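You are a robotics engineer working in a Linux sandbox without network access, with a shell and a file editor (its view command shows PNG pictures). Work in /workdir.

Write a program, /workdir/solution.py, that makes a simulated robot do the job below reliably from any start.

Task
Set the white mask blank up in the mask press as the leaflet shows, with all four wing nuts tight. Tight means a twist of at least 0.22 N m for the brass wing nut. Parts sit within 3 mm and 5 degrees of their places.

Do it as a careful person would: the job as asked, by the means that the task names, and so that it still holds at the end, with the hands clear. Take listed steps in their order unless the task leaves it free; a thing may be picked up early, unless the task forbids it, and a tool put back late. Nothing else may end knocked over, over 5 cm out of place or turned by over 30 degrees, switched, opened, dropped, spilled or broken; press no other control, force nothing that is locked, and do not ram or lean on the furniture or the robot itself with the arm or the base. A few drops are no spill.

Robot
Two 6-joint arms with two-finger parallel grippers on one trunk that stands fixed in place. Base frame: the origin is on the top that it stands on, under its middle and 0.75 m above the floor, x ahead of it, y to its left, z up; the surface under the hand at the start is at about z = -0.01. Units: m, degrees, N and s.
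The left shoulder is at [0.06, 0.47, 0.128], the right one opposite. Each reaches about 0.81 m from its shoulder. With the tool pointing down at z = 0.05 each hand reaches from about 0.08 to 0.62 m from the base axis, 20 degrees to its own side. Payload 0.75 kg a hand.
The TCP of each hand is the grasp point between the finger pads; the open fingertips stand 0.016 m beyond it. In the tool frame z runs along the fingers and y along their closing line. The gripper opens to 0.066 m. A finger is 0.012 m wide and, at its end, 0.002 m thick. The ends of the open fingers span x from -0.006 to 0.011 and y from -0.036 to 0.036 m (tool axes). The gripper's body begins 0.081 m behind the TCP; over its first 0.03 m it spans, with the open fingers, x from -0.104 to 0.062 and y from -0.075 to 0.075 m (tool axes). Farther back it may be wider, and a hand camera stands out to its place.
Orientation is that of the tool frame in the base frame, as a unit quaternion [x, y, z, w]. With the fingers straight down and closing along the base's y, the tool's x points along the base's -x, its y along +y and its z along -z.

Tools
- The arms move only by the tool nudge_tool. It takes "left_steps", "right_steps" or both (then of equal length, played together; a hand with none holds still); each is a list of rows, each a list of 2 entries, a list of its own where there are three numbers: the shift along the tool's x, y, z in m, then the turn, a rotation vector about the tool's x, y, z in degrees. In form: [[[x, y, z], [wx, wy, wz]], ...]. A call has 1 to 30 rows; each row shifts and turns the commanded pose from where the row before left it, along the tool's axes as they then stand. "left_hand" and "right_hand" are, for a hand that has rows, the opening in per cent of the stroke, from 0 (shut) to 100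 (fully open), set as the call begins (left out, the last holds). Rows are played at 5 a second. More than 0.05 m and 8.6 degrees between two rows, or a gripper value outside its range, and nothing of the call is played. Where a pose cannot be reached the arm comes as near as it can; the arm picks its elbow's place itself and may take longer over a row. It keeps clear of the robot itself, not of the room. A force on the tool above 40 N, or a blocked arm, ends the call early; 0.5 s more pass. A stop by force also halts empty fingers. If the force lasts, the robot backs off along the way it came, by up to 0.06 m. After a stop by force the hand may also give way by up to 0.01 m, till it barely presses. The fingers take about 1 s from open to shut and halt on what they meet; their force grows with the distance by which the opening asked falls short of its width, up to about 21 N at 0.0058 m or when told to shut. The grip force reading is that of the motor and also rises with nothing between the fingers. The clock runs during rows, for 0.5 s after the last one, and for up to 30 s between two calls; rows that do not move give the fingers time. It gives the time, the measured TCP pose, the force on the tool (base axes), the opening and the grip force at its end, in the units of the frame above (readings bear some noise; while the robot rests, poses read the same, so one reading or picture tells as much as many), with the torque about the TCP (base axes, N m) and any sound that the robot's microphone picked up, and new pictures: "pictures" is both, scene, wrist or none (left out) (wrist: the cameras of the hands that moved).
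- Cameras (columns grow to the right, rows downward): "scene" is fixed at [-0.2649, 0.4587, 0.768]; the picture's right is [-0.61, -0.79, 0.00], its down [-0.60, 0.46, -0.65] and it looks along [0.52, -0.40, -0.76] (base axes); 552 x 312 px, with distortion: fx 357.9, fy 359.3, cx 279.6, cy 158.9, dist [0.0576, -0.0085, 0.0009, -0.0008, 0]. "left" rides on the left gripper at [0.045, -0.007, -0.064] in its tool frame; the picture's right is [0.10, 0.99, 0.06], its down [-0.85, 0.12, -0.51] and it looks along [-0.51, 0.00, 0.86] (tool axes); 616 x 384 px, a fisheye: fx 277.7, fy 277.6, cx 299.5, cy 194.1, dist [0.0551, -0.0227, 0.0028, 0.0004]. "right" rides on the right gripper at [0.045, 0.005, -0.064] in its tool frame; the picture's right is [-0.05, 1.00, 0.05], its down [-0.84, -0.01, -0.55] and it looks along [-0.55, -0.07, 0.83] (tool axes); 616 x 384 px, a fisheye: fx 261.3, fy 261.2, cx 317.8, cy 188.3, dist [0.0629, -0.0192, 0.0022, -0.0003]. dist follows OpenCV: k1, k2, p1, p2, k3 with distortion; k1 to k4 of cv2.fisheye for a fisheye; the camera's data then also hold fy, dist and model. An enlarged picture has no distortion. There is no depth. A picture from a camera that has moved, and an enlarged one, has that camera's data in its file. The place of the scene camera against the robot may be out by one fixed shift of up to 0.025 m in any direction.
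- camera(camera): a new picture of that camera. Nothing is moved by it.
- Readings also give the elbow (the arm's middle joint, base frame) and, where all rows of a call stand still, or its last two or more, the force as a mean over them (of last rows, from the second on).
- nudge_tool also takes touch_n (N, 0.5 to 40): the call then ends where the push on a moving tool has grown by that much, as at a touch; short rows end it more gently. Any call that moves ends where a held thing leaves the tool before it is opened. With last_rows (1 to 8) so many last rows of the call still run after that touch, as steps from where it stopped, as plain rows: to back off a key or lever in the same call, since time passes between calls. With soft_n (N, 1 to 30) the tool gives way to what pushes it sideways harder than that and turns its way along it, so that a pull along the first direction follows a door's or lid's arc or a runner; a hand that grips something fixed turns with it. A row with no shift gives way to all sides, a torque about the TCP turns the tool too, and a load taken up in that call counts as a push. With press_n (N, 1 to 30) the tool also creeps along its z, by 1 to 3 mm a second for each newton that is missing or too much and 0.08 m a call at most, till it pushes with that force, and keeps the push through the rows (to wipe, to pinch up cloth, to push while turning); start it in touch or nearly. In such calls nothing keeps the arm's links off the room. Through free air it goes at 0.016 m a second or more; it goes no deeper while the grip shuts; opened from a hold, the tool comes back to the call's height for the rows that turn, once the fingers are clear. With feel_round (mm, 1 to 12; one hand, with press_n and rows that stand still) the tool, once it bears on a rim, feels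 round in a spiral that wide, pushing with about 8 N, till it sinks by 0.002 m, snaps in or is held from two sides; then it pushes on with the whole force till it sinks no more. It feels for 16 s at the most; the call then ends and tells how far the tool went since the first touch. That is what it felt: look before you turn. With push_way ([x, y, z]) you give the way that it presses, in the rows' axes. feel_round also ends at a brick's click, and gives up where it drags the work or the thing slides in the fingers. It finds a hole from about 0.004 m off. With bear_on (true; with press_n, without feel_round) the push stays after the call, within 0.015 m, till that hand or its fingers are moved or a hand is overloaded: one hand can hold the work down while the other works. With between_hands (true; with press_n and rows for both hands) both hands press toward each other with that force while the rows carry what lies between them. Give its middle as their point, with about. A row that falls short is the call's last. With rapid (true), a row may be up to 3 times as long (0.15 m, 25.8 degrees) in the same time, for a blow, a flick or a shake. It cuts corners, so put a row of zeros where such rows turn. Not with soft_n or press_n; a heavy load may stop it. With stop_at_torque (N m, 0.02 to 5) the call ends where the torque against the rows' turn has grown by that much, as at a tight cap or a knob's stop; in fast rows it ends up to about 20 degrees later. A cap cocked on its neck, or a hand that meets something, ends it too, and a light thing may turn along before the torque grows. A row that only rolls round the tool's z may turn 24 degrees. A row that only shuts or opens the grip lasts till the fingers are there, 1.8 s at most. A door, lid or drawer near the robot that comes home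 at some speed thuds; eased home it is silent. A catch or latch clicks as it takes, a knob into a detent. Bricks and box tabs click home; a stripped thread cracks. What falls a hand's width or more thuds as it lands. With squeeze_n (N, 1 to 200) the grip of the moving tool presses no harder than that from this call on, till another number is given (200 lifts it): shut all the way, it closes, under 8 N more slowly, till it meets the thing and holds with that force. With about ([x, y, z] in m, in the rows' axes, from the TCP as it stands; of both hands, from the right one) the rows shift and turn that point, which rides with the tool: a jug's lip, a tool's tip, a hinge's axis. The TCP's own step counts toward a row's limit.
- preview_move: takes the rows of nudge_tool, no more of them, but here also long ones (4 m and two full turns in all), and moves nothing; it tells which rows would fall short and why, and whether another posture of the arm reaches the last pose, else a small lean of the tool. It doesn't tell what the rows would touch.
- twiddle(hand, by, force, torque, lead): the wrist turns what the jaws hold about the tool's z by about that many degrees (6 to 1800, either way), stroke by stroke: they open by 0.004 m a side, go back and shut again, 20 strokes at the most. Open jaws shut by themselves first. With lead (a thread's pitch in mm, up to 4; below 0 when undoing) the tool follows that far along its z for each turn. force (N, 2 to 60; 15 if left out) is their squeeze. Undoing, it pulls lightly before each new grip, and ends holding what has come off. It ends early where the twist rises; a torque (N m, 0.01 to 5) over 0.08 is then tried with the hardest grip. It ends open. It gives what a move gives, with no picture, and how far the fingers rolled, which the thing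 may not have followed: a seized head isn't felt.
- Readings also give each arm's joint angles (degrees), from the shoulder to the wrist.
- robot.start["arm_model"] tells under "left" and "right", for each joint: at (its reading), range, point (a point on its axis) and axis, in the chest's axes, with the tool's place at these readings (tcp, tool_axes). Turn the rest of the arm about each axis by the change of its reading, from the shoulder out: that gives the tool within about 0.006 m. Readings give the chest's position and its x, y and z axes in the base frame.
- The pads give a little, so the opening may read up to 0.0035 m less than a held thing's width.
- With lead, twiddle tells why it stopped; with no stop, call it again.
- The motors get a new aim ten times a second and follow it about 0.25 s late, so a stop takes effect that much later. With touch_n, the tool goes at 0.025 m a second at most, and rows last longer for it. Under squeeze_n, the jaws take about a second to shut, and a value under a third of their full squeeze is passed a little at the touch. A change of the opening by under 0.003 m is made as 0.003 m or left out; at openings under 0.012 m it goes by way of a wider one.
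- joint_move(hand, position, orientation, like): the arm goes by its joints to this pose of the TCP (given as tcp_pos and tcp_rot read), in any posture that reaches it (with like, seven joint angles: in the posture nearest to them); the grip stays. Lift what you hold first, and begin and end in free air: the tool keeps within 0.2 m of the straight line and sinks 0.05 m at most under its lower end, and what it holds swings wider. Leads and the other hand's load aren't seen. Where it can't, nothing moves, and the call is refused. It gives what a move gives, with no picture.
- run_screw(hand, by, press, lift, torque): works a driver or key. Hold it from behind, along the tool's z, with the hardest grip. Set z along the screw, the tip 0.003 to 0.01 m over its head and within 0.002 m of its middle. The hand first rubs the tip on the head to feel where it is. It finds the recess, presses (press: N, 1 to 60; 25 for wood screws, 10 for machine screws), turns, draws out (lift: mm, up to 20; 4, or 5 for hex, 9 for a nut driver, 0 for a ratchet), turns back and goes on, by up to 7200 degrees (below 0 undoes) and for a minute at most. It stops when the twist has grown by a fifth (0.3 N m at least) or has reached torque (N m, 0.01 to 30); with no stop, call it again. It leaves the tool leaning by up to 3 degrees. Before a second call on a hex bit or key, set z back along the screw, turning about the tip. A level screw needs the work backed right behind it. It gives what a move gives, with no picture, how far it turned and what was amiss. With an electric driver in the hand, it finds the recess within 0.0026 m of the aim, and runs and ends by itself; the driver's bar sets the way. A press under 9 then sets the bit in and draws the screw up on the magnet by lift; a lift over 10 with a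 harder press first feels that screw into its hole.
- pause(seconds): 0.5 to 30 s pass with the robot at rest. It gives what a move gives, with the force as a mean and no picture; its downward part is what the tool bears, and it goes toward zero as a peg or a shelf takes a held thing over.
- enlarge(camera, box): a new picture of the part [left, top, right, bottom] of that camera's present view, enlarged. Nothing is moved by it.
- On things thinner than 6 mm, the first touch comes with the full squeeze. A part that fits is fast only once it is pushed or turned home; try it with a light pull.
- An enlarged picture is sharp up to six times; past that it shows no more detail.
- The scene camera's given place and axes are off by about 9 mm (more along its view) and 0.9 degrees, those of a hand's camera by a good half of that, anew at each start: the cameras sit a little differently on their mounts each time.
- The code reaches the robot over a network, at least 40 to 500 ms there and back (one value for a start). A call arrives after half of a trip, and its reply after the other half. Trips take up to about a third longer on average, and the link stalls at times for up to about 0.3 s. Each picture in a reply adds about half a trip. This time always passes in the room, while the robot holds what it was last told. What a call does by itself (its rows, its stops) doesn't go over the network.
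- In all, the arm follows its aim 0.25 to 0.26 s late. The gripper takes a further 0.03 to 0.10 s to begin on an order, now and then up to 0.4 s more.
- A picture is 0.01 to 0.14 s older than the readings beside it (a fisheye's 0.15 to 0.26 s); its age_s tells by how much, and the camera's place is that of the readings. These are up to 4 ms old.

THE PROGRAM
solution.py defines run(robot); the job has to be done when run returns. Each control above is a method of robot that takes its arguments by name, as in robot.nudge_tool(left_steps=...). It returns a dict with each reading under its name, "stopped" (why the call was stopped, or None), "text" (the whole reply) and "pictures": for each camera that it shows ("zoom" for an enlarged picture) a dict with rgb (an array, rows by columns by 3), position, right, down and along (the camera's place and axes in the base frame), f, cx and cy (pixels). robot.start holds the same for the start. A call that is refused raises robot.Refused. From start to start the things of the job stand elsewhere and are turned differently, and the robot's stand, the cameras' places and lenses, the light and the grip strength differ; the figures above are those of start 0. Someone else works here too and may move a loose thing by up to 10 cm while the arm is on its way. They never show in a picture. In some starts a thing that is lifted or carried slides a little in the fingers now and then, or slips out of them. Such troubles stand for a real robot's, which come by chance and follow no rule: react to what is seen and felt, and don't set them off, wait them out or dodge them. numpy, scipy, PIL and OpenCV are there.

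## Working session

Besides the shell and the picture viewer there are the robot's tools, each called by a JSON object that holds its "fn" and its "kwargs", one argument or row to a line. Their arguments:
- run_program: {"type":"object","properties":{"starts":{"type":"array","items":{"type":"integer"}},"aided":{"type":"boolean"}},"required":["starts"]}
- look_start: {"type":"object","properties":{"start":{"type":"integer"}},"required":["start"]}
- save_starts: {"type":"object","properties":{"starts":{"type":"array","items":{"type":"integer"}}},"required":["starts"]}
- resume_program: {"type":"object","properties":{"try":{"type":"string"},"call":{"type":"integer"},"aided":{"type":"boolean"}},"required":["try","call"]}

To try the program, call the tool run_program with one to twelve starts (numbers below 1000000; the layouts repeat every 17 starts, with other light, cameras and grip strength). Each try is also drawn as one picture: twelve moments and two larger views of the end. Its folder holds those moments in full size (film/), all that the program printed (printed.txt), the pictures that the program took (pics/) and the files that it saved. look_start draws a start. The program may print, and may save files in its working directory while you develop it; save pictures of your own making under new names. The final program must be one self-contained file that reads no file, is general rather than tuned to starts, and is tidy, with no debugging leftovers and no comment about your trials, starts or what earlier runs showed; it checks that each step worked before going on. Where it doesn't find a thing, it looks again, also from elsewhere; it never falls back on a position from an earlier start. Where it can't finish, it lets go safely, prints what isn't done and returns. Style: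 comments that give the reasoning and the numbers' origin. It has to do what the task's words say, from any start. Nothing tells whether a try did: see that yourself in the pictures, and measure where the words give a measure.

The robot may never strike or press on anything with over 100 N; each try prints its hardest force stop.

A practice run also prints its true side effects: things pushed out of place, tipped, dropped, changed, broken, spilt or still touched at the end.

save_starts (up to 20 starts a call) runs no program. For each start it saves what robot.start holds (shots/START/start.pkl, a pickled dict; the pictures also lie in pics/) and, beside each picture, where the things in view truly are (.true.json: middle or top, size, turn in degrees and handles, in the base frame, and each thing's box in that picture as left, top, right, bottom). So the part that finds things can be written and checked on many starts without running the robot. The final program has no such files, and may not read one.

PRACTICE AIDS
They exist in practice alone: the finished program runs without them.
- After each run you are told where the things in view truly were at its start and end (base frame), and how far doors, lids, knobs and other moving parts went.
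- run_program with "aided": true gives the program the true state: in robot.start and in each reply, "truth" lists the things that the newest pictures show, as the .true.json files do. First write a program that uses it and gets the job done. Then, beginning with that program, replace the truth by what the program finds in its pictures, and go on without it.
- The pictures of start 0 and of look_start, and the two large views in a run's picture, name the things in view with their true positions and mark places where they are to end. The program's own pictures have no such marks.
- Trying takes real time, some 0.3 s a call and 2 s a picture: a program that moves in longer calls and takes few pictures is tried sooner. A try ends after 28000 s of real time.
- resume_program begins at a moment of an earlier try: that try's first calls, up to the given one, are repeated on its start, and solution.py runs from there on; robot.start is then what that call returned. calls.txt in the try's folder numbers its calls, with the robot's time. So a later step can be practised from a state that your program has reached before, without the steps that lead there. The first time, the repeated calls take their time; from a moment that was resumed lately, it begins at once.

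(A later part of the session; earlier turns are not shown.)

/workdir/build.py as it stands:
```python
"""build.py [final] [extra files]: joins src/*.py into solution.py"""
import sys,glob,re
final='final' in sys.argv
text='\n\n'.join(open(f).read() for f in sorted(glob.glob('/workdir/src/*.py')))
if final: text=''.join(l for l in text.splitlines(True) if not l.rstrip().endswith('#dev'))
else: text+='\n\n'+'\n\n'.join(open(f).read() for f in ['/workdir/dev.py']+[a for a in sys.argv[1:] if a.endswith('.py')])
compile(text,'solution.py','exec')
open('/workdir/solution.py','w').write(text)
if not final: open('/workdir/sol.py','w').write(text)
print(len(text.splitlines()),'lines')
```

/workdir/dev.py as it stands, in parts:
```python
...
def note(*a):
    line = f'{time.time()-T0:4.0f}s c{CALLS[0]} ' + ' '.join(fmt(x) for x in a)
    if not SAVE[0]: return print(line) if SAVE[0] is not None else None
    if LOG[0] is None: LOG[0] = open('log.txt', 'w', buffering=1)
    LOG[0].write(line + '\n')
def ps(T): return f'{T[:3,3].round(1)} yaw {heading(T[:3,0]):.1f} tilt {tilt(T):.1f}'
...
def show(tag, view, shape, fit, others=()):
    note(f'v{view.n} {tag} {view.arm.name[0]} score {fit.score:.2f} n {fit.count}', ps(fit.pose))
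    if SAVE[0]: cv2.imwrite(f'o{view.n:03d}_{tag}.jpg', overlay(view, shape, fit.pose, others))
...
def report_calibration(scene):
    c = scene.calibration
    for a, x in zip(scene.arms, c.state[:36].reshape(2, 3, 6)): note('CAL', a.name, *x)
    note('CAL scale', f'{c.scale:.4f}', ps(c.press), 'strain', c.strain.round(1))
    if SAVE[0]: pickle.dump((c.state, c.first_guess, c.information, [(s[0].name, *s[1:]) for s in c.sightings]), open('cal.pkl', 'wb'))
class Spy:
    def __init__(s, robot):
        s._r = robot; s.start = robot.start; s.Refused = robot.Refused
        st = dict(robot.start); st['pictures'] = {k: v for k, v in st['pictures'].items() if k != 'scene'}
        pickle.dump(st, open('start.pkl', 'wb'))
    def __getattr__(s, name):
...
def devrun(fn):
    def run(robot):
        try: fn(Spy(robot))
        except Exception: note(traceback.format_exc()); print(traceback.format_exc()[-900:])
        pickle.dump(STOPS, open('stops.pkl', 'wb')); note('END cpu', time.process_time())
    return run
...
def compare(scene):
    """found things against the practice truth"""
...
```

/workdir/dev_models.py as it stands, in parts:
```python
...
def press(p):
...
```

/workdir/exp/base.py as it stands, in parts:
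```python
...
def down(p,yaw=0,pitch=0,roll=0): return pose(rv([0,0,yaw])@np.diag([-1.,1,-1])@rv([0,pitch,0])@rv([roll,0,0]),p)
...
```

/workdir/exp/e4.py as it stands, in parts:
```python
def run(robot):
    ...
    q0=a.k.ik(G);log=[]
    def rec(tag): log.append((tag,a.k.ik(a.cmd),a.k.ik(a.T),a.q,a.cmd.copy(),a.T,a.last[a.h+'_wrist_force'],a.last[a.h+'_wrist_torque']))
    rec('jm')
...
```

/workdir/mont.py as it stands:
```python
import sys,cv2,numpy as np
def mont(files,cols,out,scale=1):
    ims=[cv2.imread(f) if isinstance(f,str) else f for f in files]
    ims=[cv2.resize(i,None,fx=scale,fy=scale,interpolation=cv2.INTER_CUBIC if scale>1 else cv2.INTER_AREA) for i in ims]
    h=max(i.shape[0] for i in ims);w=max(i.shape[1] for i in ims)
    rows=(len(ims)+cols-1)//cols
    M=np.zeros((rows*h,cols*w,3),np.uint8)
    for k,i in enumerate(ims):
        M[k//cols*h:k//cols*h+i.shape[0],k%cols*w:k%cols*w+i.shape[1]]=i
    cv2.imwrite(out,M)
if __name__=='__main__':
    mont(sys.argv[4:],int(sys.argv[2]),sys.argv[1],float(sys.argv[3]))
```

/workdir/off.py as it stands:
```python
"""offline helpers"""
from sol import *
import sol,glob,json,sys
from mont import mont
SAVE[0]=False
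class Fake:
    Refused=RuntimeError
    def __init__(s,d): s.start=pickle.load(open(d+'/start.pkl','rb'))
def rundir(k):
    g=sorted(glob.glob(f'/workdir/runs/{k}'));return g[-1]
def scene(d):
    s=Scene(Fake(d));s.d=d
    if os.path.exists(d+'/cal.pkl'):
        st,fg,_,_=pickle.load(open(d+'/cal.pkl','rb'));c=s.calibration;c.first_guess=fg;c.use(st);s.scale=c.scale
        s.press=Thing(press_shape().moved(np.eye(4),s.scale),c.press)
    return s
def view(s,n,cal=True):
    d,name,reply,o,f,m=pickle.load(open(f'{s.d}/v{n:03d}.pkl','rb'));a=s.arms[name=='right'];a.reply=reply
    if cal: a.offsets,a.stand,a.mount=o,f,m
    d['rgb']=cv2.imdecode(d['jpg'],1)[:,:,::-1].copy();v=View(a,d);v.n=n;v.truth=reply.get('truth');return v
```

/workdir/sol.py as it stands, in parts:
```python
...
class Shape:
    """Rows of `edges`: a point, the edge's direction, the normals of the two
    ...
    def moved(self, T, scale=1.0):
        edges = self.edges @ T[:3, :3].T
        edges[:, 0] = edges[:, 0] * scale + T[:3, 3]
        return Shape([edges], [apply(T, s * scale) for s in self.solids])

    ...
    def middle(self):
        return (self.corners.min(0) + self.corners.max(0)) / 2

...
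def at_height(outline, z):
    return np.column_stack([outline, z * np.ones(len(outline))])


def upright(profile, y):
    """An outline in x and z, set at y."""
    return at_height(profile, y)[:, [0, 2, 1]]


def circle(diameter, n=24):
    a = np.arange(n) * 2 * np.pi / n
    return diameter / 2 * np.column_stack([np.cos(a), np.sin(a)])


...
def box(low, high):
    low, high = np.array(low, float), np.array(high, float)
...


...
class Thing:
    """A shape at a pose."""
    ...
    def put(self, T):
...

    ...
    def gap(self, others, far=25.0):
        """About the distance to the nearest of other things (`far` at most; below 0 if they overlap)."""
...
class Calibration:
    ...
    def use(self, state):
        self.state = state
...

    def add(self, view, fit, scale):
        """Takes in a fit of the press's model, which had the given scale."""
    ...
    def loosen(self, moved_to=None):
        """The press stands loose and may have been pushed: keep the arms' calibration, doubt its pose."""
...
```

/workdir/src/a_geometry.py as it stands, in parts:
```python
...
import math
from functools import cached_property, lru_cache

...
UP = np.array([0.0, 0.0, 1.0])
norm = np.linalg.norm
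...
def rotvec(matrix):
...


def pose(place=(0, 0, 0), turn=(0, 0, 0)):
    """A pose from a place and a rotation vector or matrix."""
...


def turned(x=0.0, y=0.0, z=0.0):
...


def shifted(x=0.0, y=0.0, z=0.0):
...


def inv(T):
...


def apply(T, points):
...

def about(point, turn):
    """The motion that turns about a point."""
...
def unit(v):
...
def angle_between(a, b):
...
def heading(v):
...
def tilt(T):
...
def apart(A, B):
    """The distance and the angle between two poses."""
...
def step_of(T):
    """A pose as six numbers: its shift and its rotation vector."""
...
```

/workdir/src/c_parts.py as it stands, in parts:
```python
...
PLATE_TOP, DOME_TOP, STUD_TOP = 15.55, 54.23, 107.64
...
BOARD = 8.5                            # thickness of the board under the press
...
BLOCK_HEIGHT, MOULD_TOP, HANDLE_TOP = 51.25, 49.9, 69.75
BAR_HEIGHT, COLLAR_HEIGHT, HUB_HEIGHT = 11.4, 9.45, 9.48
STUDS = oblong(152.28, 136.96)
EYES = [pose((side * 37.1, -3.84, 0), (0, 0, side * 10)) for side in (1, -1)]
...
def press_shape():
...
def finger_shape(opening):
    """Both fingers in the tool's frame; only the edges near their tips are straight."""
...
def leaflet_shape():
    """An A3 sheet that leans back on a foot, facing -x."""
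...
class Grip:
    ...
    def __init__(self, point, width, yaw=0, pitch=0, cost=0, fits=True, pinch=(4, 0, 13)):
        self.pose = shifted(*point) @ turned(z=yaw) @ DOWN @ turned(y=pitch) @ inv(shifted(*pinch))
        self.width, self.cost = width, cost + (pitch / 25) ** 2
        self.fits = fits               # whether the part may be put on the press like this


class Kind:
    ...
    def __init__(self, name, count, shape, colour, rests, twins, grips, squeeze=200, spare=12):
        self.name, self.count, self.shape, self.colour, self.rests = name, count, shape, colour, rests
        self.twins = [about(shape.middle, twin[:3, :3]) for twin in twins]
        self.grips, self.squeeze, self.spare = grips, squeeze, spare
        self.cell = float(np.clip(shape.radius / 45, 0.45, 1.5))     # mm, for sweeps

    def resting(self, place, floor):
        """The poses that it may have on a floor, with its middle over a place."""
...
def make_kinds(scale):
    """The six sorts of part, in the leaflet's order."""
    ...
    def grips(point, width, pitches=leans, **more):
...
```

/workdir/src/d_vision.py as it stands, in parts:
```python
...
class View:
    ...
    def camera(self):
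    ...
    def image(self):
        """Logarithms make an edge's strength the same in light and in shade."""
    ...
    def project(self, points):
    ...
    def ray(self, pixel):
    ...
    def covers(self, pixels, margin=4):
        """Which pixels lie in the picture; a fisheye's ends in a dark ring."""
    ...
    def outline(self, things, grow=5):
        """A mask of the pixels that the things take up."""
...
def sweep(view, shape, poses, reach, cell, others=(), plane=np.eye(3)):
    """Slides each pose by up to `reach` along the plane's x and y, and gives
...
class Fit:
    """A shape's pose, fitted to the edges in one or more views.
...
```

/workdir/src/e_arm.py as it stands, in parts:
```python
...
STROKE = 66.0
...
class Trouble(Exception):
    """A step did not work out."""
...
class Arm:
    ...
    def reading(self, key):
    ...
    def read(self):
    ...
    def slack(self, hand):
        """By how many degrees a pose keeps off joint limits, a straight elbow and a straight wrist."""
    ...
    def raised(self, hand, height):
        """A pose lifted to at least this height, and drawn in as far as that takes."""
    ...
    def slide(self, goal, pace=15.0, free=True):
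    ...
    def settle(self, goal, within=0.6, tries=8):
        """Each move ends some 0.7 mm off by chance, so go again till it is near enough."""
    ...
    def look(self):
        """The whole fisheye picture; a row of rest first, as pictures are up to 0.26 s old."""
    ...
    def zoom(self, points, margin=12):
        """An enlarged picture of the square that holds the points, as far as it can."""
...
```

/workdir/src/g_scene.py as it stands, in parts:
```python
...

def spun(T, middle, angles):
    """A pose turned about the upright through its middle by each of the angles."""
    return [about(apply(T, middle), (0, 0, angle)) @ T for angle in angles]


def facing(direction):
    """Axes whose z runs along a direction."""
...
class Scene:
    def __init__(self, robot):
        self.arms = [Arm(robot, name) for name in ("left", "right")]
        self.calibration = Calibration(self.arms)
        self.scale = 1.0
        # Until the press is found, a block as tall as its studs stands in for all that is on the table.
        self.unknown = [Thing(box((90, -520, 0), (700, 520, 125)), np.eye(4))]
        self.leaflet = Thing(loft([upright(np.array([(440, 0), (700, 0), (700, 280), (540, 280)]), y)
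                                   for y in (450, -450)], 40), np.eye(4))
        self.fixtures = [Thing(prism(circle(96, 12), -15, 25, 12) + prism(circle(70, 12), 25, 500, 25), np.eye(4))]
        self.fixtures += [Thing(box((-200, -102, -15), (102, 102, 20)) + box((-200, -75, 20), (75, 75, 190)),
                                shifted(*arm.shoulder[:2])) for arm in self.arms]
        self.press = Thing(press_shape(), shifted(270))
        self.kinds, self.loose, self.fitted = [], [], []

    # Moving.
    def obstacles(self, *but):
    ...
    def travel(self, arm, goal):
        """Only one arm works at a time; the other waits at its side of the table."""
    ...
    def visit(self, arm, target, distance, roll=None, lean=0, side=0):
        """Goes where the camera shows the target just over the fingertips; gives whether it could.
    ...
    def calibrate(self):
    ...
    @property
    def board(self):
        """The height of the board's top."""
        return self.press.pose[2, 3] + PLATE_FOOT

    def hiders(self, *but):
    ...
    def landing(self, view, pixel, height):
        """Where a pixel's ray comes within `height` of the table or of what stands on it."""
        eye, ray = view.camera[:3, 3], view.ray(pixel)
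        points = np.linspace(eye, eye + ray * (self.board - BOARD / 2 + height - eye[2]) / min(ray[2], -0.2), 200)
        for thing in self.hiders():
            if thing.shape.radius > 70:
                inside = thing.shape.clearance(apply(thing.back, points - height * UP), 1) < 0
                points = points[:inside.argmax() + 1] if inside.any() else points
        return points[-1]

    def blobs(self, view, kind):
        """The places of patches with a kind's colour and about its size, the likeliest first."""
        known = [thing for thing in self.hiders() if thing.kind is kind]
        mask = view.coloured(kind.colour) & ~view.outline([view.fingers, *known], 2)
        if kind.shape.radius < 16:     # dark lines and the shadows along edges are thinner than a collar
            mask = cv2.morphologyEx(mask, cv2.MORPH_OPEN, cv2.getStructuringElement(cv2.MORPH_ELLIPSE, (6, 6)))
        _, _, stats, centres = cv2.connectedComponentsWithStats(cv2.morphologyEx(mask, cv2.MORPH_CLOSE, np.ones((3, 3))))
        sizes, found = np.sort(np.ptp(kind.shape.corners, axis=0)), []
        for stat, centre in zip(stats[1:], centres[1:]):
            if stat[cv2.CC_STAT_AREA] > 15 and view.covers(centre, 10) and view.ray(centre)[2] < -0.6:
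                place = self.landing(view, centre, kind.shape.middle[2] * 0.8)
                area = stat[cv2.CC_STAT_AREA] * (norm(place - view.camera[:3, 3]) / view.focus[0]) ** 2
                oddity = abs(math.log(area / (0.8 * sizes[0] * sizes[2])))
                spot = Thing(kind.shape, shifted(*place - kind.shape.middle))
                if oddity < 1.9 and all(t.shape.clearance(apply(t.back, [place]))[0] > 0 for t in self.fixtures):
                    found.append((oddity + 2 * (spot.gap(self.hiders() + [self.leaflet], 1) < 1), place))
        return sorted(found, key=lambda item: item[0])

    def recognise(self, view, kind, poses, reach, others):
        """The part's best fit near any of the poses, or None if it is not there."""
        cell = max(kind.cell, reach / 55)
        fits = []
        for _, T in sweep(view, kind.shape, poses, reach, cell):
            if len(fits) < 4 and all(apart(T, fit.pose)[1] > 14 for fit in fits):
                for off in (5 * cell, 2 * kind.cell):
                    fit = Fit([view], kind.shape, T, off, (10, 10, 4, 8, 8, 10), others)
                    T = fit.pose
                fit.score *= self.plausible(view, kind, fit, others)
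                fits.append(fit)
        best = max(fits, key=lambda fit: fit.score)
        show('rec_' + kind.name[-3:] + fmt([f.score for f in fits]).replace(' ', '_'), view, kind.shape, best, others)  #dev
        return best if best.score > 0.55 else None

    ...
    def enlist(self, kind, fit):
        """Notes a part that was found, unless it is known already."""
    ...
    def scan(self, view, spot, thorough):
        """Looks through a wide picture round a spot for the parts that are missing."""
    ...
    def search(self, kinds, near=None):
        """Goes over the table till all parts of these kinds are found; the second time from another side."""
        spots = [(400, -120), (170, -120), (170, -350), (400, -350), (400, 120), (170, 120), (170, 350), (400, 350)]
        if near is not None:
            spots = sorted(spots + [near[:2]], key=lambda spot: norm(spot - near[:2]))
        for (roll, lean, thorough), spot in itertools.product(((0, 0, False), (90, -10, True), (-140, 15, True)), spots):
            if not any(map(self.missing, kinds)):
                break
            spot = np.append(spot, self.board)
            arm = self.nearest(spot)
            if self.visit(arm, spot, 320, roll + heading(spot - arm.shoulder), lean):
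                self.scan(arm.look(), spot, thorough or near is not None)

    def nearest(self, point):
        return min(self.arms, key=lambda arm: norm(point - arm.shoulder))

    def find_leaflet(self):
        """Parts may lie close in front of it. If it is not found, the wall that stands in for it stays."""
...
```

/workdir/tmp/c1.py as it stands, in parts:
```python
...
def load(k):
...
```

```bash
cd /workdir && python3 - <<'E'
s=open('/workdir/src/g_scene.py').read()
s=s.replace("return best if best.score > 0.55 else None","return best if best.score > least else None")
s=s.replace("def recognise(self, view, kind, poses, reach, others):","def recognise(self, view, kind, poses, reach, others, least=0.74):")
s=s.replace("view.covers(centre, 10) and view.ray(centre)[2] < -0.6","view.covers(centre, 14) and view.ray(centre)[2] < -0.75")
s=s.replace('''        spots = [(400, -120), (170, -120), (170, -350), (400, -350), (400, 120), (170, 120), (170, 350), (400, 350)]
        if near is not None:
            spots = sorted(spots + [near[:2]], key=lambda spot: norm(spot - near[:2]))
''','''        spots = SPOTS if near is None else sorted(SPOTS + [near[:2]], key=lambda spot: norm(spot - near[:2]))
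''')
a=s.index("        for (roll, lean, thorough), spot");b=s.index("    def nearest(")
s=s[:a]+'''        for (roll, lean), spot in itertools.product(((60, 0), (-60, -15), (150, 20)), spots):
            if any(map(self.missing, kinds)):
                self.look_over(spot, roll, lean, thorough=True)

    def look_over(self, spot, roll=0, lean=0, thorough=False):
        spot = np.append(spot, self.level)
        arm = self.nearest(spot)
        self.visit(arm, spot, 320, roll + heading(spot - arm.shoulder), lean)
        view = arm.look()
        self.scan(view, spot, thorough)
        return view

    def survey(self):
        self.calibrate()
        self.find_leaflet()
        self.find_board([self.look_over(spot) for spot in SPOTS])
        self.search(self.kinds)
        self.unknown = []

    def find_board(self, views, cell=3.0):
        """The board's edge is a step that fingers and parts must keep off. It is
        the rectangle that best parts the bluish floor from the wooden one."""
        xs, ys = np.arange(-220, 220, cell), np.arange(-520, 520, cell)
        grid = at_height(np.dstack(np.meshgrid(xs + 300, ys)).reshape(-1, 2), self.level)
        warmth, nearest = np.zeros(len(grid)), np.full(len(grid), 450.0)
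        for view in views:
            pixels, distance = view.project(grid), norm(grid - view.camera[:3, 3], axis=1)
            x, y = pixels.clip(0, view.size - 1).round().astype(int).T
            taken = view.outline([view.fingers, *self.hiders()])
            better = view.covers(pixels) & (taken[y, x] == 0) & (distance < nearest)
            warmth[better] = ((view.image[y, x] - view.arm.tint) @ (1, 0, -1))[better]
            nearest[better] = distance[better]
        seen = nearest < 450
        votes = (seen * np.sign(np.percentile(warmth[seen], (15, 85)).mean() - warmth)).reshape(len(ys), -1)
        best = -np.inf
        for yaw in np.arange(-20, 20, 0.5):
            level = cv2.warpAffine(votes, cv2.getRotationMatrix2D((220 / cell, 520 / cell), yaw, 1), votes.shape[::-1])
            columns = richest_run(level[abs(ys) < 300].sum(0))
            rows = richest_run(level[:, slice(*columns)].sum(1))
            if (total := level[slice(*rows), slice(*columns)].sum()) > best:
                best = total
                self.board = Thing(box(*zip(xs[columns], ys[rows], (-BOARD, 0))), pose((300, 0, self.level), (0, 0, yaw)))
        note('board', self.board.middle, np.ptp(self.board.shape.corners, axis=0), ps(self.board.pose))  #dev

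    def off_board(self, point):
        """How far a point is outside the board's outline; below 0 inside it."""
        corners = self.board.shape.corners[:, :2]
        local = apply(self.board.back, point)[:2]
        return np.maximum(corners.min(0) - local, local - corners.max(0)).max()

'''+s[b:]
s=s.replace('''    def board(self):''','''    def level(self):''').replace("self.board - ","self.level - ")
s=s.replace("        self.kinds, self.loose, self.fitted = [], [], []\n","        self.board, self.kinds, self.loose, self.fitted = None, [], [], []\n")
s=s.replace('''def spun(T,''','''# From 0.32 m above these spots the cameras see all of the table that the arms reach.
SPOTS = [(400, 350), (170, 350), (170, 120), (400, 120), (400, -350), (170, -350), (170, -120), (400, -120)]


def richest_run(values):
    """The first and last index of the stretch with the greatest sum."""
    sums = np.cumsum(values)
    last = np.argmax(sums - np.minimum.accumulate(sums))
    return [np.argmin(sums[:last + 1]), last]


def spun(T,''')
s+='''
    # Keeping track.

    def track_press(self, view):
        """Brings the press's pose up to date from a view; gives whether it was near where expected."""
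        shape, others = self.press.shape, self.hiders(self.press)
        fit = Fit([view], shape, self.press.pose, 2.5, (3, 3, 0.5, 0.2, 0.2, 1.5), others)
        if fit.score < 0.7:
            T = sweep(view, shape, spun(self.press.pose, shape.middle, range(-6, 7)), 20, 1.2, others)[0][1]
            fit = max(fit, Fit([view], shape, T, 2.5, (3, 3, 0.5, 0.2, 0.2, 1.5), others), key=lambda fit: fit.score)
        show('press', view, shape, fit, others)  #dev
        if fit.score < 0.6 or fit.count < 30:
            return False
        self.calibration.add(view, fit, self.scale)
        note('  press moved', step_of(self.press.back @ self.calibration.press), self.calibration.strain)  #dev
        self.move_press(self.calibration.press)
        return True

    def move_press(self, T):
        change = T @ self.press.back
        for thing in (self.press, *self.fitted):
            thing.put(change @ thing.pose)

    def track_held(self, view):
        """Measures where a part sits in the fingers, as it may have slid or swung; gives whether it could."""
        held, hand = view.arm.held, view.hand

        def fitted(T):
            return Fit([view], held.shape, T, 2, (2, 0.5, 2, 2, 8, 4), axes=hand[:3, :3])

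        fit = fitted(hand @ held.pose)
        if fit.score < 0.8:
            sight = unit(apply(hand, held.middle) - view.camera[:3, 3])
            poses = [pose(depth * sight) @ hand @ about((4, 0, 13), (0, angle, 0)) @ held.pose
                     for depth in (0, -4, 4, 8) for angle in range(-32, 33, 4)]
            found = sweep(view, held.shape, poses, 10, min(held.kind.cell, 1), plane=facing(sight))
            fit = max(fit, *(fitted(T) for _, T in found[:3]), key=lambda fit: fit.score)
        show('held', view, held.shape, fit)  #dev
        if fit.score < 0.55 or fit.count < 20:
            return False
        note('  held moved', apply(inv(hand) @ fit.pose, held.shape.middle) - held.middle, rotvec(inv(hand) @ fit.pose @ held.back))  #dev
        held.put(inv(hand) @ fit.pose)
        return True
'''
open('/workdir/src/g_scene.py','w').write(s)
s=open('/workdir/src/c_parts.py').read()
s=s.replace("self.width, self.cost = width, cost + (pitch / 25) ** 2","self.width, self.cost = width, cost + (pitch / 30) ** 2")
s=s.replace("self.grips, self.squeeze, self.spare = grips, squeeze, spare","self.grips, self.squeeze, self.spare = sorted(grips, key=lambda grip: grip.cost), squeeze, spare")
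open('/workdir/src/c_parts.py','w').write(s)
E
cat > src/h_plan.py <<'E'
# ---------------------------------------------------------------------------
# Planning: which arm takes which part, how, and where to. A part that lies
# wrongly or on the wrong side is first set down upright on a free spot.
# ---------------------------------------------------------------------------

Hold = namedtuple("Hold", "cost twin opening")
Move = namedtuple("Move", "cost arm grip source take target leave")


class Site:
    """A pose where a part is taken or let go, which the hand reaches from `rise` mm straight above."""

    def __init__(self, scene, kind, T, rise=40.0, thing=None, seat=None):
        self.scene, self.kind, self.pose, self.rise, self.thing, self.seat = scene, kind, T, rise, thing, seat
        self.holds = {}
        part = Thing(kind.shape, T)
        self.floor = scene.level if seat else part.low[2]
        self.obstacles = scene.obstacles(thing)
        if scene.off_board(part.middle) > 0 and self.floor < scene.level:
            self.obstacles.append(Thing(scene.board.shape, shifted(z=self.floor + BOARD - scene.level) @ scene.board.pose))

    def hold(self, arm, grip):
        """The best way for an arm to have the part here in a grip, or None."""
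        if (arm, grip) not in self.holds:
            best = None
            efforts = [(self.effort(arm, self.pose @ twin @ grip.pose), twin) for twin in self.kind.twins]
            for effort, twin in sorted(efforts, key=lambda item: item[0]):
                for narrowing in (1, 2):
                    if effort + 3 * (narrowing - 1) < (best.cost if best else np.inf):
                        opening = min(STROKE, grip.width + self.kind.spare / narrowing)
                        cost = effort + 3 * (narrowing - 1) + self.crowding(arm, self.pose @ twin @ grip.pose, opening)
                        best = Hold(cost, twin, opening) if cost < (best.cost if best else np.inf) else best
            self.holds[arm, grip] = best
        return self.holds[arm, grip]

    def effort(self, arm, hand):
        """A cost for leaning and for joints near their ends."""
        lean = angle_between(hand[:3, 2], -UP)
        if lean > 65 or (slack := arm.slack(hand)) < 2 or arm.slack(shifted(z=self.rise) @ hand) < 0:
            return np.inf
        return (lean / 40) ** 2 + (hand[2, 1] / 0.15) ** 2 + 25 / (slack + 3)

    def crowding(self, arm, hand, opening):
        """A cost for coming near other things on the way down."""
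        cost = 0
        for height in np.linspace(0, self.rise, 3):
            fingers, palm = (Thing(shape, shifted(z=height) @ hand) for shape in (finger_shape(round(opening)), arm.palm))
            if fingers.low[2] < self.floor + 1 or palm.low[2] < self.scene.level + 3:
                return np.inf
            room = min(fingers.gap(self.obstacles, 7) - 1, palm.gap(self.obstacles, 19) / 2 - 3.5)
            if room < 0:
                return np.inf
            cost = max(cost, (6 - room) ** 2 / 6)
        return cost


def best_move(arms, sources, targets, bound=np.inf):
    best = None
    for grip, arm, target in itertools.product(sources[0].kind.grips, arms, targets):
        if grip.cost < bound and (grip.fits or not target.seat):
            for source in sources:
                take = source.hold(arm, grip)
                leave = take and grip.cost + take.cost < bound and target.hold(arm, grip)
                if leave and (cost := grip.cost + take.cost + leave.cost) < bound:
                    best, bound = Move(cost, arm, grip, source, take, target, leave), cost
    return best


def free_poses(scene, thing, wish):
    """Upright poses for a part on level, free floor, sorted by a cost of their place."""
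    kind, others = thing.kind, scene.obstacles(thing)
    places = [np.array([x, y, 0.0]) for x in range(110, 460, 25) for y in range(-375, 376, 25)]
    for place in sorted(places, key=wish):
        outside = scene.off_board(place) > 0
        for yaw in (0, 60, 120) if len(kind.twins) < 10 else (0,):
            T = pose(place + UP * (scene.level - BOARD * outside), (0, 0, yaw))
            part = Thing(kind.shape, T)
            foot = part.corners[part.corners[:, 2] < T[2, 3] + 4]
            level = all((scene.off_board(corner) > 12) if outside else (scene.off_board(corner) < -8) for corner in foot[::1 + len(foot) // 12])
            if level and part.gap(others, 20) >= 20:
                yield T


def relay(scene, source, targets):
    """The best move to a free spot from which the part can go on to the press."""
    kind, thing = source.kind, source.thing
    takers = [arm for arm in scene.arms if any(t.hold(arm, g) for t in targets for g in kind.grips[:8] if g.fits)]
    givers = [arm for arm in scene.arms if any(source.hold(arm, grip) for grip in kind.grips)]
    if not givers or not takers:
        return None

    def wish(place):                   # an arm works best some 0.38 m from its shoulder
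        return norm(place - thing.middle) / 400 + sum(
            min((norm((place - arm.shoulder)[:2]) - 380) ** 2 for arm in arms) / 100 ** 2 for arms in (givers, takers))

    best, bound = None, np.inf
    for count, T in enumerate(free_poses(scene, thing, wish)):
        if count >= (12 if best else 90):
            break
        onward = best_move(takers, [Site(scene, kind, T, thing=thing)], targets, bound)
        if onward:
            # A nut or collar that is let go leaning by this much still falls upright.
            leans = (0, 18, -18, 28, -28) if kind.shape.radius < 25 and tilt(thing.pose) > 60 else (0,)
            poses = [T @ turned(x=lean) for lean in leans]
            poses = [shifted(z=T[2, 3] - Thing(kind.shape, P).low[2]) @ P for P in poses]
            move = best_move(givers, [source], [Site(scene, kind, P, thing=thing) for P in poses], bound - onward.cost)
            if move:
                bound = move.cost + onward.cost
                best = move._replace(cost=bound)
    return best


def plan(scene, kind, seats):
    """The next move toward filling one of the seats."""
    sources = [Site(scene, kind, thing.pose, thing=thing) for thing in scene.loose if thing.kind is kind]
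    targets = [Site(scene, kind, seat.at(seat.release), seat.clear - seat.release, seat=seat) for seat in seats]
    if not sources:
        raise Trouble(f"no {kind.name} was found")
    move = best_move(scene.arms, sources, targets)
    if not move or move.cost > 11:     # awkward enough for a second move to pay
        moves = [move and move._replace(cost=move.cost - 5), *(relay(scene, source, targets) for source in sources)]
        move = min(filter(None, moves), key=lambda move: move.cost, default=None)
    if not move:
        raise Trouble(f"no {kind.name} can be reached")
    note('PLAN', kind.name, move.arm.name, move.cost, 'from', move.source.thing.middle.round(), 'to', ps(move.target.pose), 'seat' if move.target.seat else 'RELAY', 'w', move.grip.width, 'lean', angle_between(move.grip.pose[:3, 2], -UP), move.take.cost, move.leave.cost)  #dev
    return move
E
sed -i 's/^from functools import/from collections import namedtuple\nfrom functools import/' src/a_geometry.py
cat > src/i_job.py <<'E'
# ---------------------------------------------------------------------------
# The job.
# ---------------------------------------------------------------------------

class Seat:
    """A part's place on the press. Heights are over that place: at `entry` the
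    part first meets what guides it, at `release` the fingers let go, and from
    `clear` up it may move sideways."""

    def __init__(self, scene, kind, T, entry, release, clear):
        self.scene, self.kind, self.local = scene, kind, pose(T[:3, 3] * scene.scale, T[:3, :3])
        self.entry, self.release, self.clear = np.multiply((entry, release, clear), scene.scale)

    def at(self, height=0.0):
        return self.scene.press.pose @ shifted(z=height) @ self.local


def make_seats(scene):
    """The leaflet's steps, each a list of seats."""
    block, mask, mould, bar, collar, nut = scene.kinds
    mask_z, mould_z = 23.0, 21.7
    bar_z = mould_z + MOULD_TOP
    collar_z = bar_z + BAR_HEIGHT
    nut_z = collar_z + COLLAR_HEIGHT

    def on_studs(kind, places, z, release):
        return [Seat(scene, kind, shifted(*place, z), STUD_TOP - z, release, STUD_TOP - z + 14) for place in places]

    return [[Seat(scene, block, shifted(z=PLATE_TOP) @ eye, 37, 4, 60) for eye in EYES],
            [Seat(scene, mask, shifted(z=mask_z), 24.6, 20, 60)],
            [Seat(scene, mould, shifted(z=mould_z), 23, 0, 100)],
            on_studs(bar, STUDS[:2] * (1, 0), bar_z, 2),
            on_studs(collar, STUDS, collar_z, 3),
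            on_studs(nut, STUDS, nut_z, STUD_TOP - nut_z)]


class Job:
    def __init__(self, robot):
        self.scene = Scene(robot)

    def examine(self, arm, thing, earlier=()):
        """Measures a loose part from where the hand is; someone may have moved it."""
        scene, kind = self.scene, thing.kind
        view, others = arm.zoom(thing.corners, 30), scene.hiders(thing)
        if earlier:
            fit = Fit([view], kind.shape, thing.pose, 2, (3, 3, 3, 3, 3, 5), others)
            show('near', view, kind.shape, fit, others)  #dev
            fit = fit.score > 0.55 and Fit([*earlier, view], kind.shape, fit.pose, 1, (3, 3, 3, 3, 3, 5), others)
        else:
            poses = [shifted(z=z) @ T for z in (0, -4, 4) for T in spun(thing.pose, kind.shape.middle, (0, -2, 2))]
            fit = scene.recognise(view, kind, poses, 12, others, least=0.62)
        if not fit:
            scene.loose.remove(thing)
            self.lost_at = thing.middle
            raise Trouble(f"the {kind.name} is no longer where it was")
        note('  examine', apply(fit.pose, kind.shape.middle) - thing.middle, fit.score, ps(fit.pose))  #dev
        thing.put(fit.pose)
        return view

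    def pick(self, move):
        scene, arm, thing = self.scene, move.arm, move.source.thing
        kind = thing.kind

        def hand(height=0.0):
            return shifted(z=height) @ thing.pose @ move.take.twin @ move.grip.pose

        over = thing.high[2] - Thing(finger_shape(round(move.take.opening)), hand()).low[2] + 6
        arm.grip(move.take.opening)
        scene.travel(arm, arm.raised(hand(), hand()[2, 3] + over + 25 + 0.9 * kind.shape.radius))
        view = self.examine(arm, thing)
        arm.settle(hand(over), 1.5)
        self.examine(arm, thing, [view])
        arm.slide(hand(2), 8)
        arm.settle(hand(), 0.9, 5)
        if apart(arm.hand, hand())[0] > 3.5:
            raise Trouble(f"the fingers did not get round the {kind.name}")
        arm.grip(0, kind.squeeze)
        note('gripped', arm.opening, move.grip.width, float(arm.reading('gripper_force')))  #dev
        scene.loose.remove(thing)
        self.lost_at = thing.middle
        # The jaws centre the part between them; along them it stays where it was seen.
        seen, planned = inv(arm.hand) @ thing.pose @ move.take.twin, inv(move.grip.pose)
        arm.held = Thing(kind.shape, shifted(y=(apply(planned, kind.shape.middle) - apply(seen, kind.shape.middle))[1]) @ seen, kind)
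        arm.slide(hand(move.source.rise), 8)
        if abs(arm.opening + 1.5 - move.grip.width) > 6 or not scene.track_held(self.glance(arm)):
            raise Trouble(f"the {kind.name} is not held properly")

    def glance(self, arm):
        """A picture of the fingers' load and all round it."""
        return arm.zoom([arm.hand[:3, 3]], 200)

    def holding(self, move, T):
        """The hand pose that brings the held part to pose T, as it sits in the fingers now."""
        held = move.arm.held
        hand = T @ move.leave.twin @ held.back
        if len(held.kind.twins) > 10:  # a round part may be turned any way
            planned = T @ move.leave.twin @ move.grip.pose
            hand = about(T[:3, 3], UP * (heading(planned[:3, 1]) - heading(hand[:3, 1]))) @ hand
        return hand

    def let_go(self, move, rise):
        arm = move.arm
        thing = Thing(arm.held.shape, arm.hand @ arm.held.pose, arm.held.kind)
        arm.grip(move.leave.opening)
        arm.held, self.lost_at = None, thing.middle
        arm.slide(arm.raised(arm.hand, arm.hand[2, 3] + rise), 8)
        return thing

    def set_down(self, move):
        scene, arm, T = self.scene, move.arm, move.target.pose
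        scene.travel(arm, self.holding(move, shifted(z=30) @ T))
        arm.settle(self.holding(move, shifted(z=6) @ T), 2)
        arm.slide(self.holding(move, shifted(z=-1.5) @ T), 3, free=False)
        thing = self.let_go(move, 75)
        kind = thing.kind
        view = arm.zoom(thing.corners, 50)
        scene.enlist(kind, scene.recognise(view, kind, kind.resting(thing.middle, thing.low[2]), 20, scene.hiders()))

    def bring(self, move):
        """Carries the part to just over its seat, looking at both twice on the way down."""
        scene, arm, seat = self.scene, move.arm, move.target.seat
        scene.travel(arm, self.holding(move, seat.at(seat.clear)))
        scene.calibration.loosen()
        for height, within in ((6, 1.5), (2.5, 0.6)):
            view = self.glance(arm)
            scene.track_press(view)
            if not scene.track_held(view):
                raise Trouble(f"the {seat.kind.name} has slipped")
            arm.settle(self.holding(move, seat.at(seat.entry + height)), within)

    def height(self, move):
        """How far the held part is over its seat."""
        return (inv(move.target.seat.at()) @ move.arm.hand @ move.arm.held.pose @ inv(move.leave.twin))[2, 3]

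    def lower(self, move, end):
        """Lowers the part in short steps. The soft arm presses with only a few
        newtons where it catches, and small sidesteps then find the way in."""
        arm, seat = move.arm, move.target.seat
        sidesteps = [(0, 0), (0, 0), *circle(1.6, 4), *circle(3.4, 6)]
        caught, reached = 0, self.height(move)
        while reached > end + 1.2:
            if caught >= len(sidesteps):
                return False
            aim = max(reached - (4 if reached > seat.entry - 5 else 9), end - (caught > 0))
            arm.slide(self.holding(move, shifted(*sidesteps[caught]) @ seat.at(aim)), 3, free=False)
            note('  lower', aim, (inv(seat.at()) @ arm.hand @ arm.held.pose @ inv(move.leave.twin))[:3, 3], arm.reading('wrist_force'))  #dev
            caught = 0 if self.height(move) < reached - 1 else caught + 1
            reached = min(reached, self.height(move))
        return True

    def insert(self, move):
        scene, arm, seat = self.scene, move.arm, move.target.seat
        for _ in range(3):
            self.bring(move)
            if self.lower(move, seat.release):
                break
            arm.slide(self.holding(move, seat.at(seat.clear)), 5)
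        else:
            raise Trouble(f"the {seat.kind.name} does not go in")
        thing = self.let_go(move, 70)
        thing.put(seat.at())
        scene.fitted.append(thing)
        scene.visit(arm, thing.middle, 130 + seat.kind.shape.radius)
        view = arm.zoom([thing.middle], 200)
        scene.calibration.loosen()
        scene.track_press(view)
        others = scene.hiders(thing)
        fit = Fit([view], thing.shape, thing.pose, 3, (3, 3, 5, 3, 3, 3), others)
        show('seated', view, thing.shape, fit, others)  #dev
        note('SEATED', seat.kind.name, step_of(inv(seat.at()) @ fit.pose))  #dev
E
cat > exp/x3.py <<'E'
def x3(robot):
    j = Job(robot); s = j.scene; s.survey(); compare(s)
    for seats in make_seats(s)[:5]:
        while seats:
            m = plan(s, seats[0].kind, seats); j.pick(m)
            if m.target.seat: j.insert(m); seats.remove(m.target.seat)
            else: j.set_down(m)
            checkpoint(j)
run = devrun(x3)
E
cat >> dev.py <<'E'
def checkpoint(job):
    """all that is needed to go on from this call with resume_program"""
    s = job.scene; c = s.calibration; K = lambda t: t and (s.kinds.index(t.kind), t.pose)
    d = dict(arms=[dict(given_mount=a.given_mount, command=a.command, trim=a.trim, tint=a.tint) for a in s.arms], held=[K(a.held) for a in s.arms],
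             cal={k: v for k, v in vars(c).items() if k not in ('arms', 'sightings')}, sightings=[(x[0].name, *x[1:]) for x in c.sightings], scale=s.scale, press=s.press.pose,
             leaflet=(s.leaflet.shape.edges, s.leaflet.shape.solids, s.leaflet.pose), board=(s.board.shape.edges, s.board.shape.solids, s.board.pose),
             loose=[K(t) for t in s.loose], fitted=[K(t) for t in s.fitted], start=pickle.load(open('start.pkl', 'rb')), calls=CALLS[0])
    pickle.dump(d, open(f'cp{CALLS[0]}.pkl', 'wb')); note('CHECKPOINT', CALLS[0])
def restore(robot, path):
    d = pickle.load(open(path, 'rb')); now = robot.start; robot.start = d['start']; job = Job(robot); s = job.scene; c = s.calibration; CALLS[0] = d['calls']
    if SAVE[0]: pickle.dump(d['start'], open('start.pkl', 'wb'))
    s.scale = d['scale']; s.kinds = make_kinds(s.scale); K = lambda x: x and Thing(s.kinds[x[0]].shape, x[1], s.kinds[x[0]])
    for a, x, h in zip(s.arms, d['arms'], d['held']): vars(a).update(x); a.held = K(h)
    vars(c).update(d['cal']); c.sightings = [(s.arms[x[0] == 'right'], *x[1:]) for x in d['sightings']]; c.use(c.state)
    s.press = Thing(press_shape().moved(np.eye(4), s.scale), d['press']); s.unknown = []
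    s.leaflet, s.board = (Thing(Shape([d[k][0]], d[k][1]), d[k][2]) for k in ('leaflet', 'board'))
    s.loose, s.fitted = [K(x) for x in d['loose']], [K(x) for x in d['fitted']]
    if SAVE[0]:
        r = robot.pause(seconds=0.5)
        for a in s.arms: a.reply = r
    return job
E
python3 build.py exp/x3.py
cat > tmp/t.py <<'E'
from off import *
d=rundir('013_start6');s=scene(d);s.kinds=make_kinds(s.scale);s.unknown=[]
for l in open(d+'/log.txt'):
    if 'leaflet l' in l: s.leaflet=Thing(leaflet_shape(),pose((575.7,-75.7,-2),(0,0,-3)))
vs=[v for v in (view(s,n) for n in range(18,51)) if v.lens is not None]
T={}
for v in vs:
    for t in v.truth: T[t['name'],tuple(t['centre'])]=t
for t in T.values():
    for k,n in zip(s.kinds,('block','blank','mould','bar','collar','nut')):
        if n in t['name']:
            R=turned(z=t['yaw'])@turned(x=t['tilt']);s.loose.append(Thing(k.shape,shifted(*np.array(t['centre'])*1e3)@R@shifted(*-k.shape.middle),k))
    if 'board' in t['name']: print(t)
s.find_board(vs)
for seats in make_seats(s):
    while seats:
        m=plan(s,seats[0].kind,seats);t=m.source.thing
        if m.target.seat: s.loose.remove(t);t.put(m.target.seat.at());s.fitted.append(t);seats.remove(m.target.seat)
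        else: t.put(pose((*m.target.pose[:2,3],m.target.floor),(0,0,heading(m.target.pose[:3,0]))))
E
./py tmp/t.py 2>&1 | tail -32
```

```text
1722 lines
{'name': 'press project board', 'centre': [0.301, -0.062, 0.004], 'size': [0.742, 0.255, 0.008], 'yaw': -88.0, 'tilt': 0, 'foot_top_z': [0.0, 0.008]}
   0s c0 board [296.68 -62.65   4.78] [255.  741.    8.5] [300.   0.   9.] yaw 2.0 tilt 0.0
   0s c0 PLAN eye block left 1.31 from [237. 118.  35.] to [287.  -24.2  31.1] yaw -103.1 tilt 0.1 seat w 18.65 lean 0.00 0.47 0.84
Traceback (most recent call last):
  File "/workdir/tmp/t.py", line 17, in <module>
    m=plan(s,seats[0].kind,seats);t=m.source.thing
  File "/workdir/sol.py", line 1451, in plan
    raise Trouble(f"no {kind.name} can be reached")
sol.Trouble: no eye block can be reached
```

```bash
cd /workdir && ls && wc -l src/*.py dev.py build.py off.py exp/*.py
```

```text
build.py
dev.py
dev_models.py
exp
mont.py
off.py
pics
plot.py
py
runs
shots
sol.py
solution.py
src
start0
tmp
   101 src/a_geometry.py
   168 src/b_shapes.py
   187 src/c_parts.py
   212 src/d_vision.py
   222 src/e_arm.py
    66 src/f_calibration.py
   357 src/g_scene.py
   126 src/h_plan.py
   170 src/i_job.py
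    84 dev.py
    10 build.py
    20 off.py
   100 exp/base.py
    28 exp/e1.py
    49 exp/e2.py
    26 exp/e3.py
    16 exp/e4.py
     3 exp/x1.py
    16 exp/x2.py
     9 exp/x3.py
  1970 total
```

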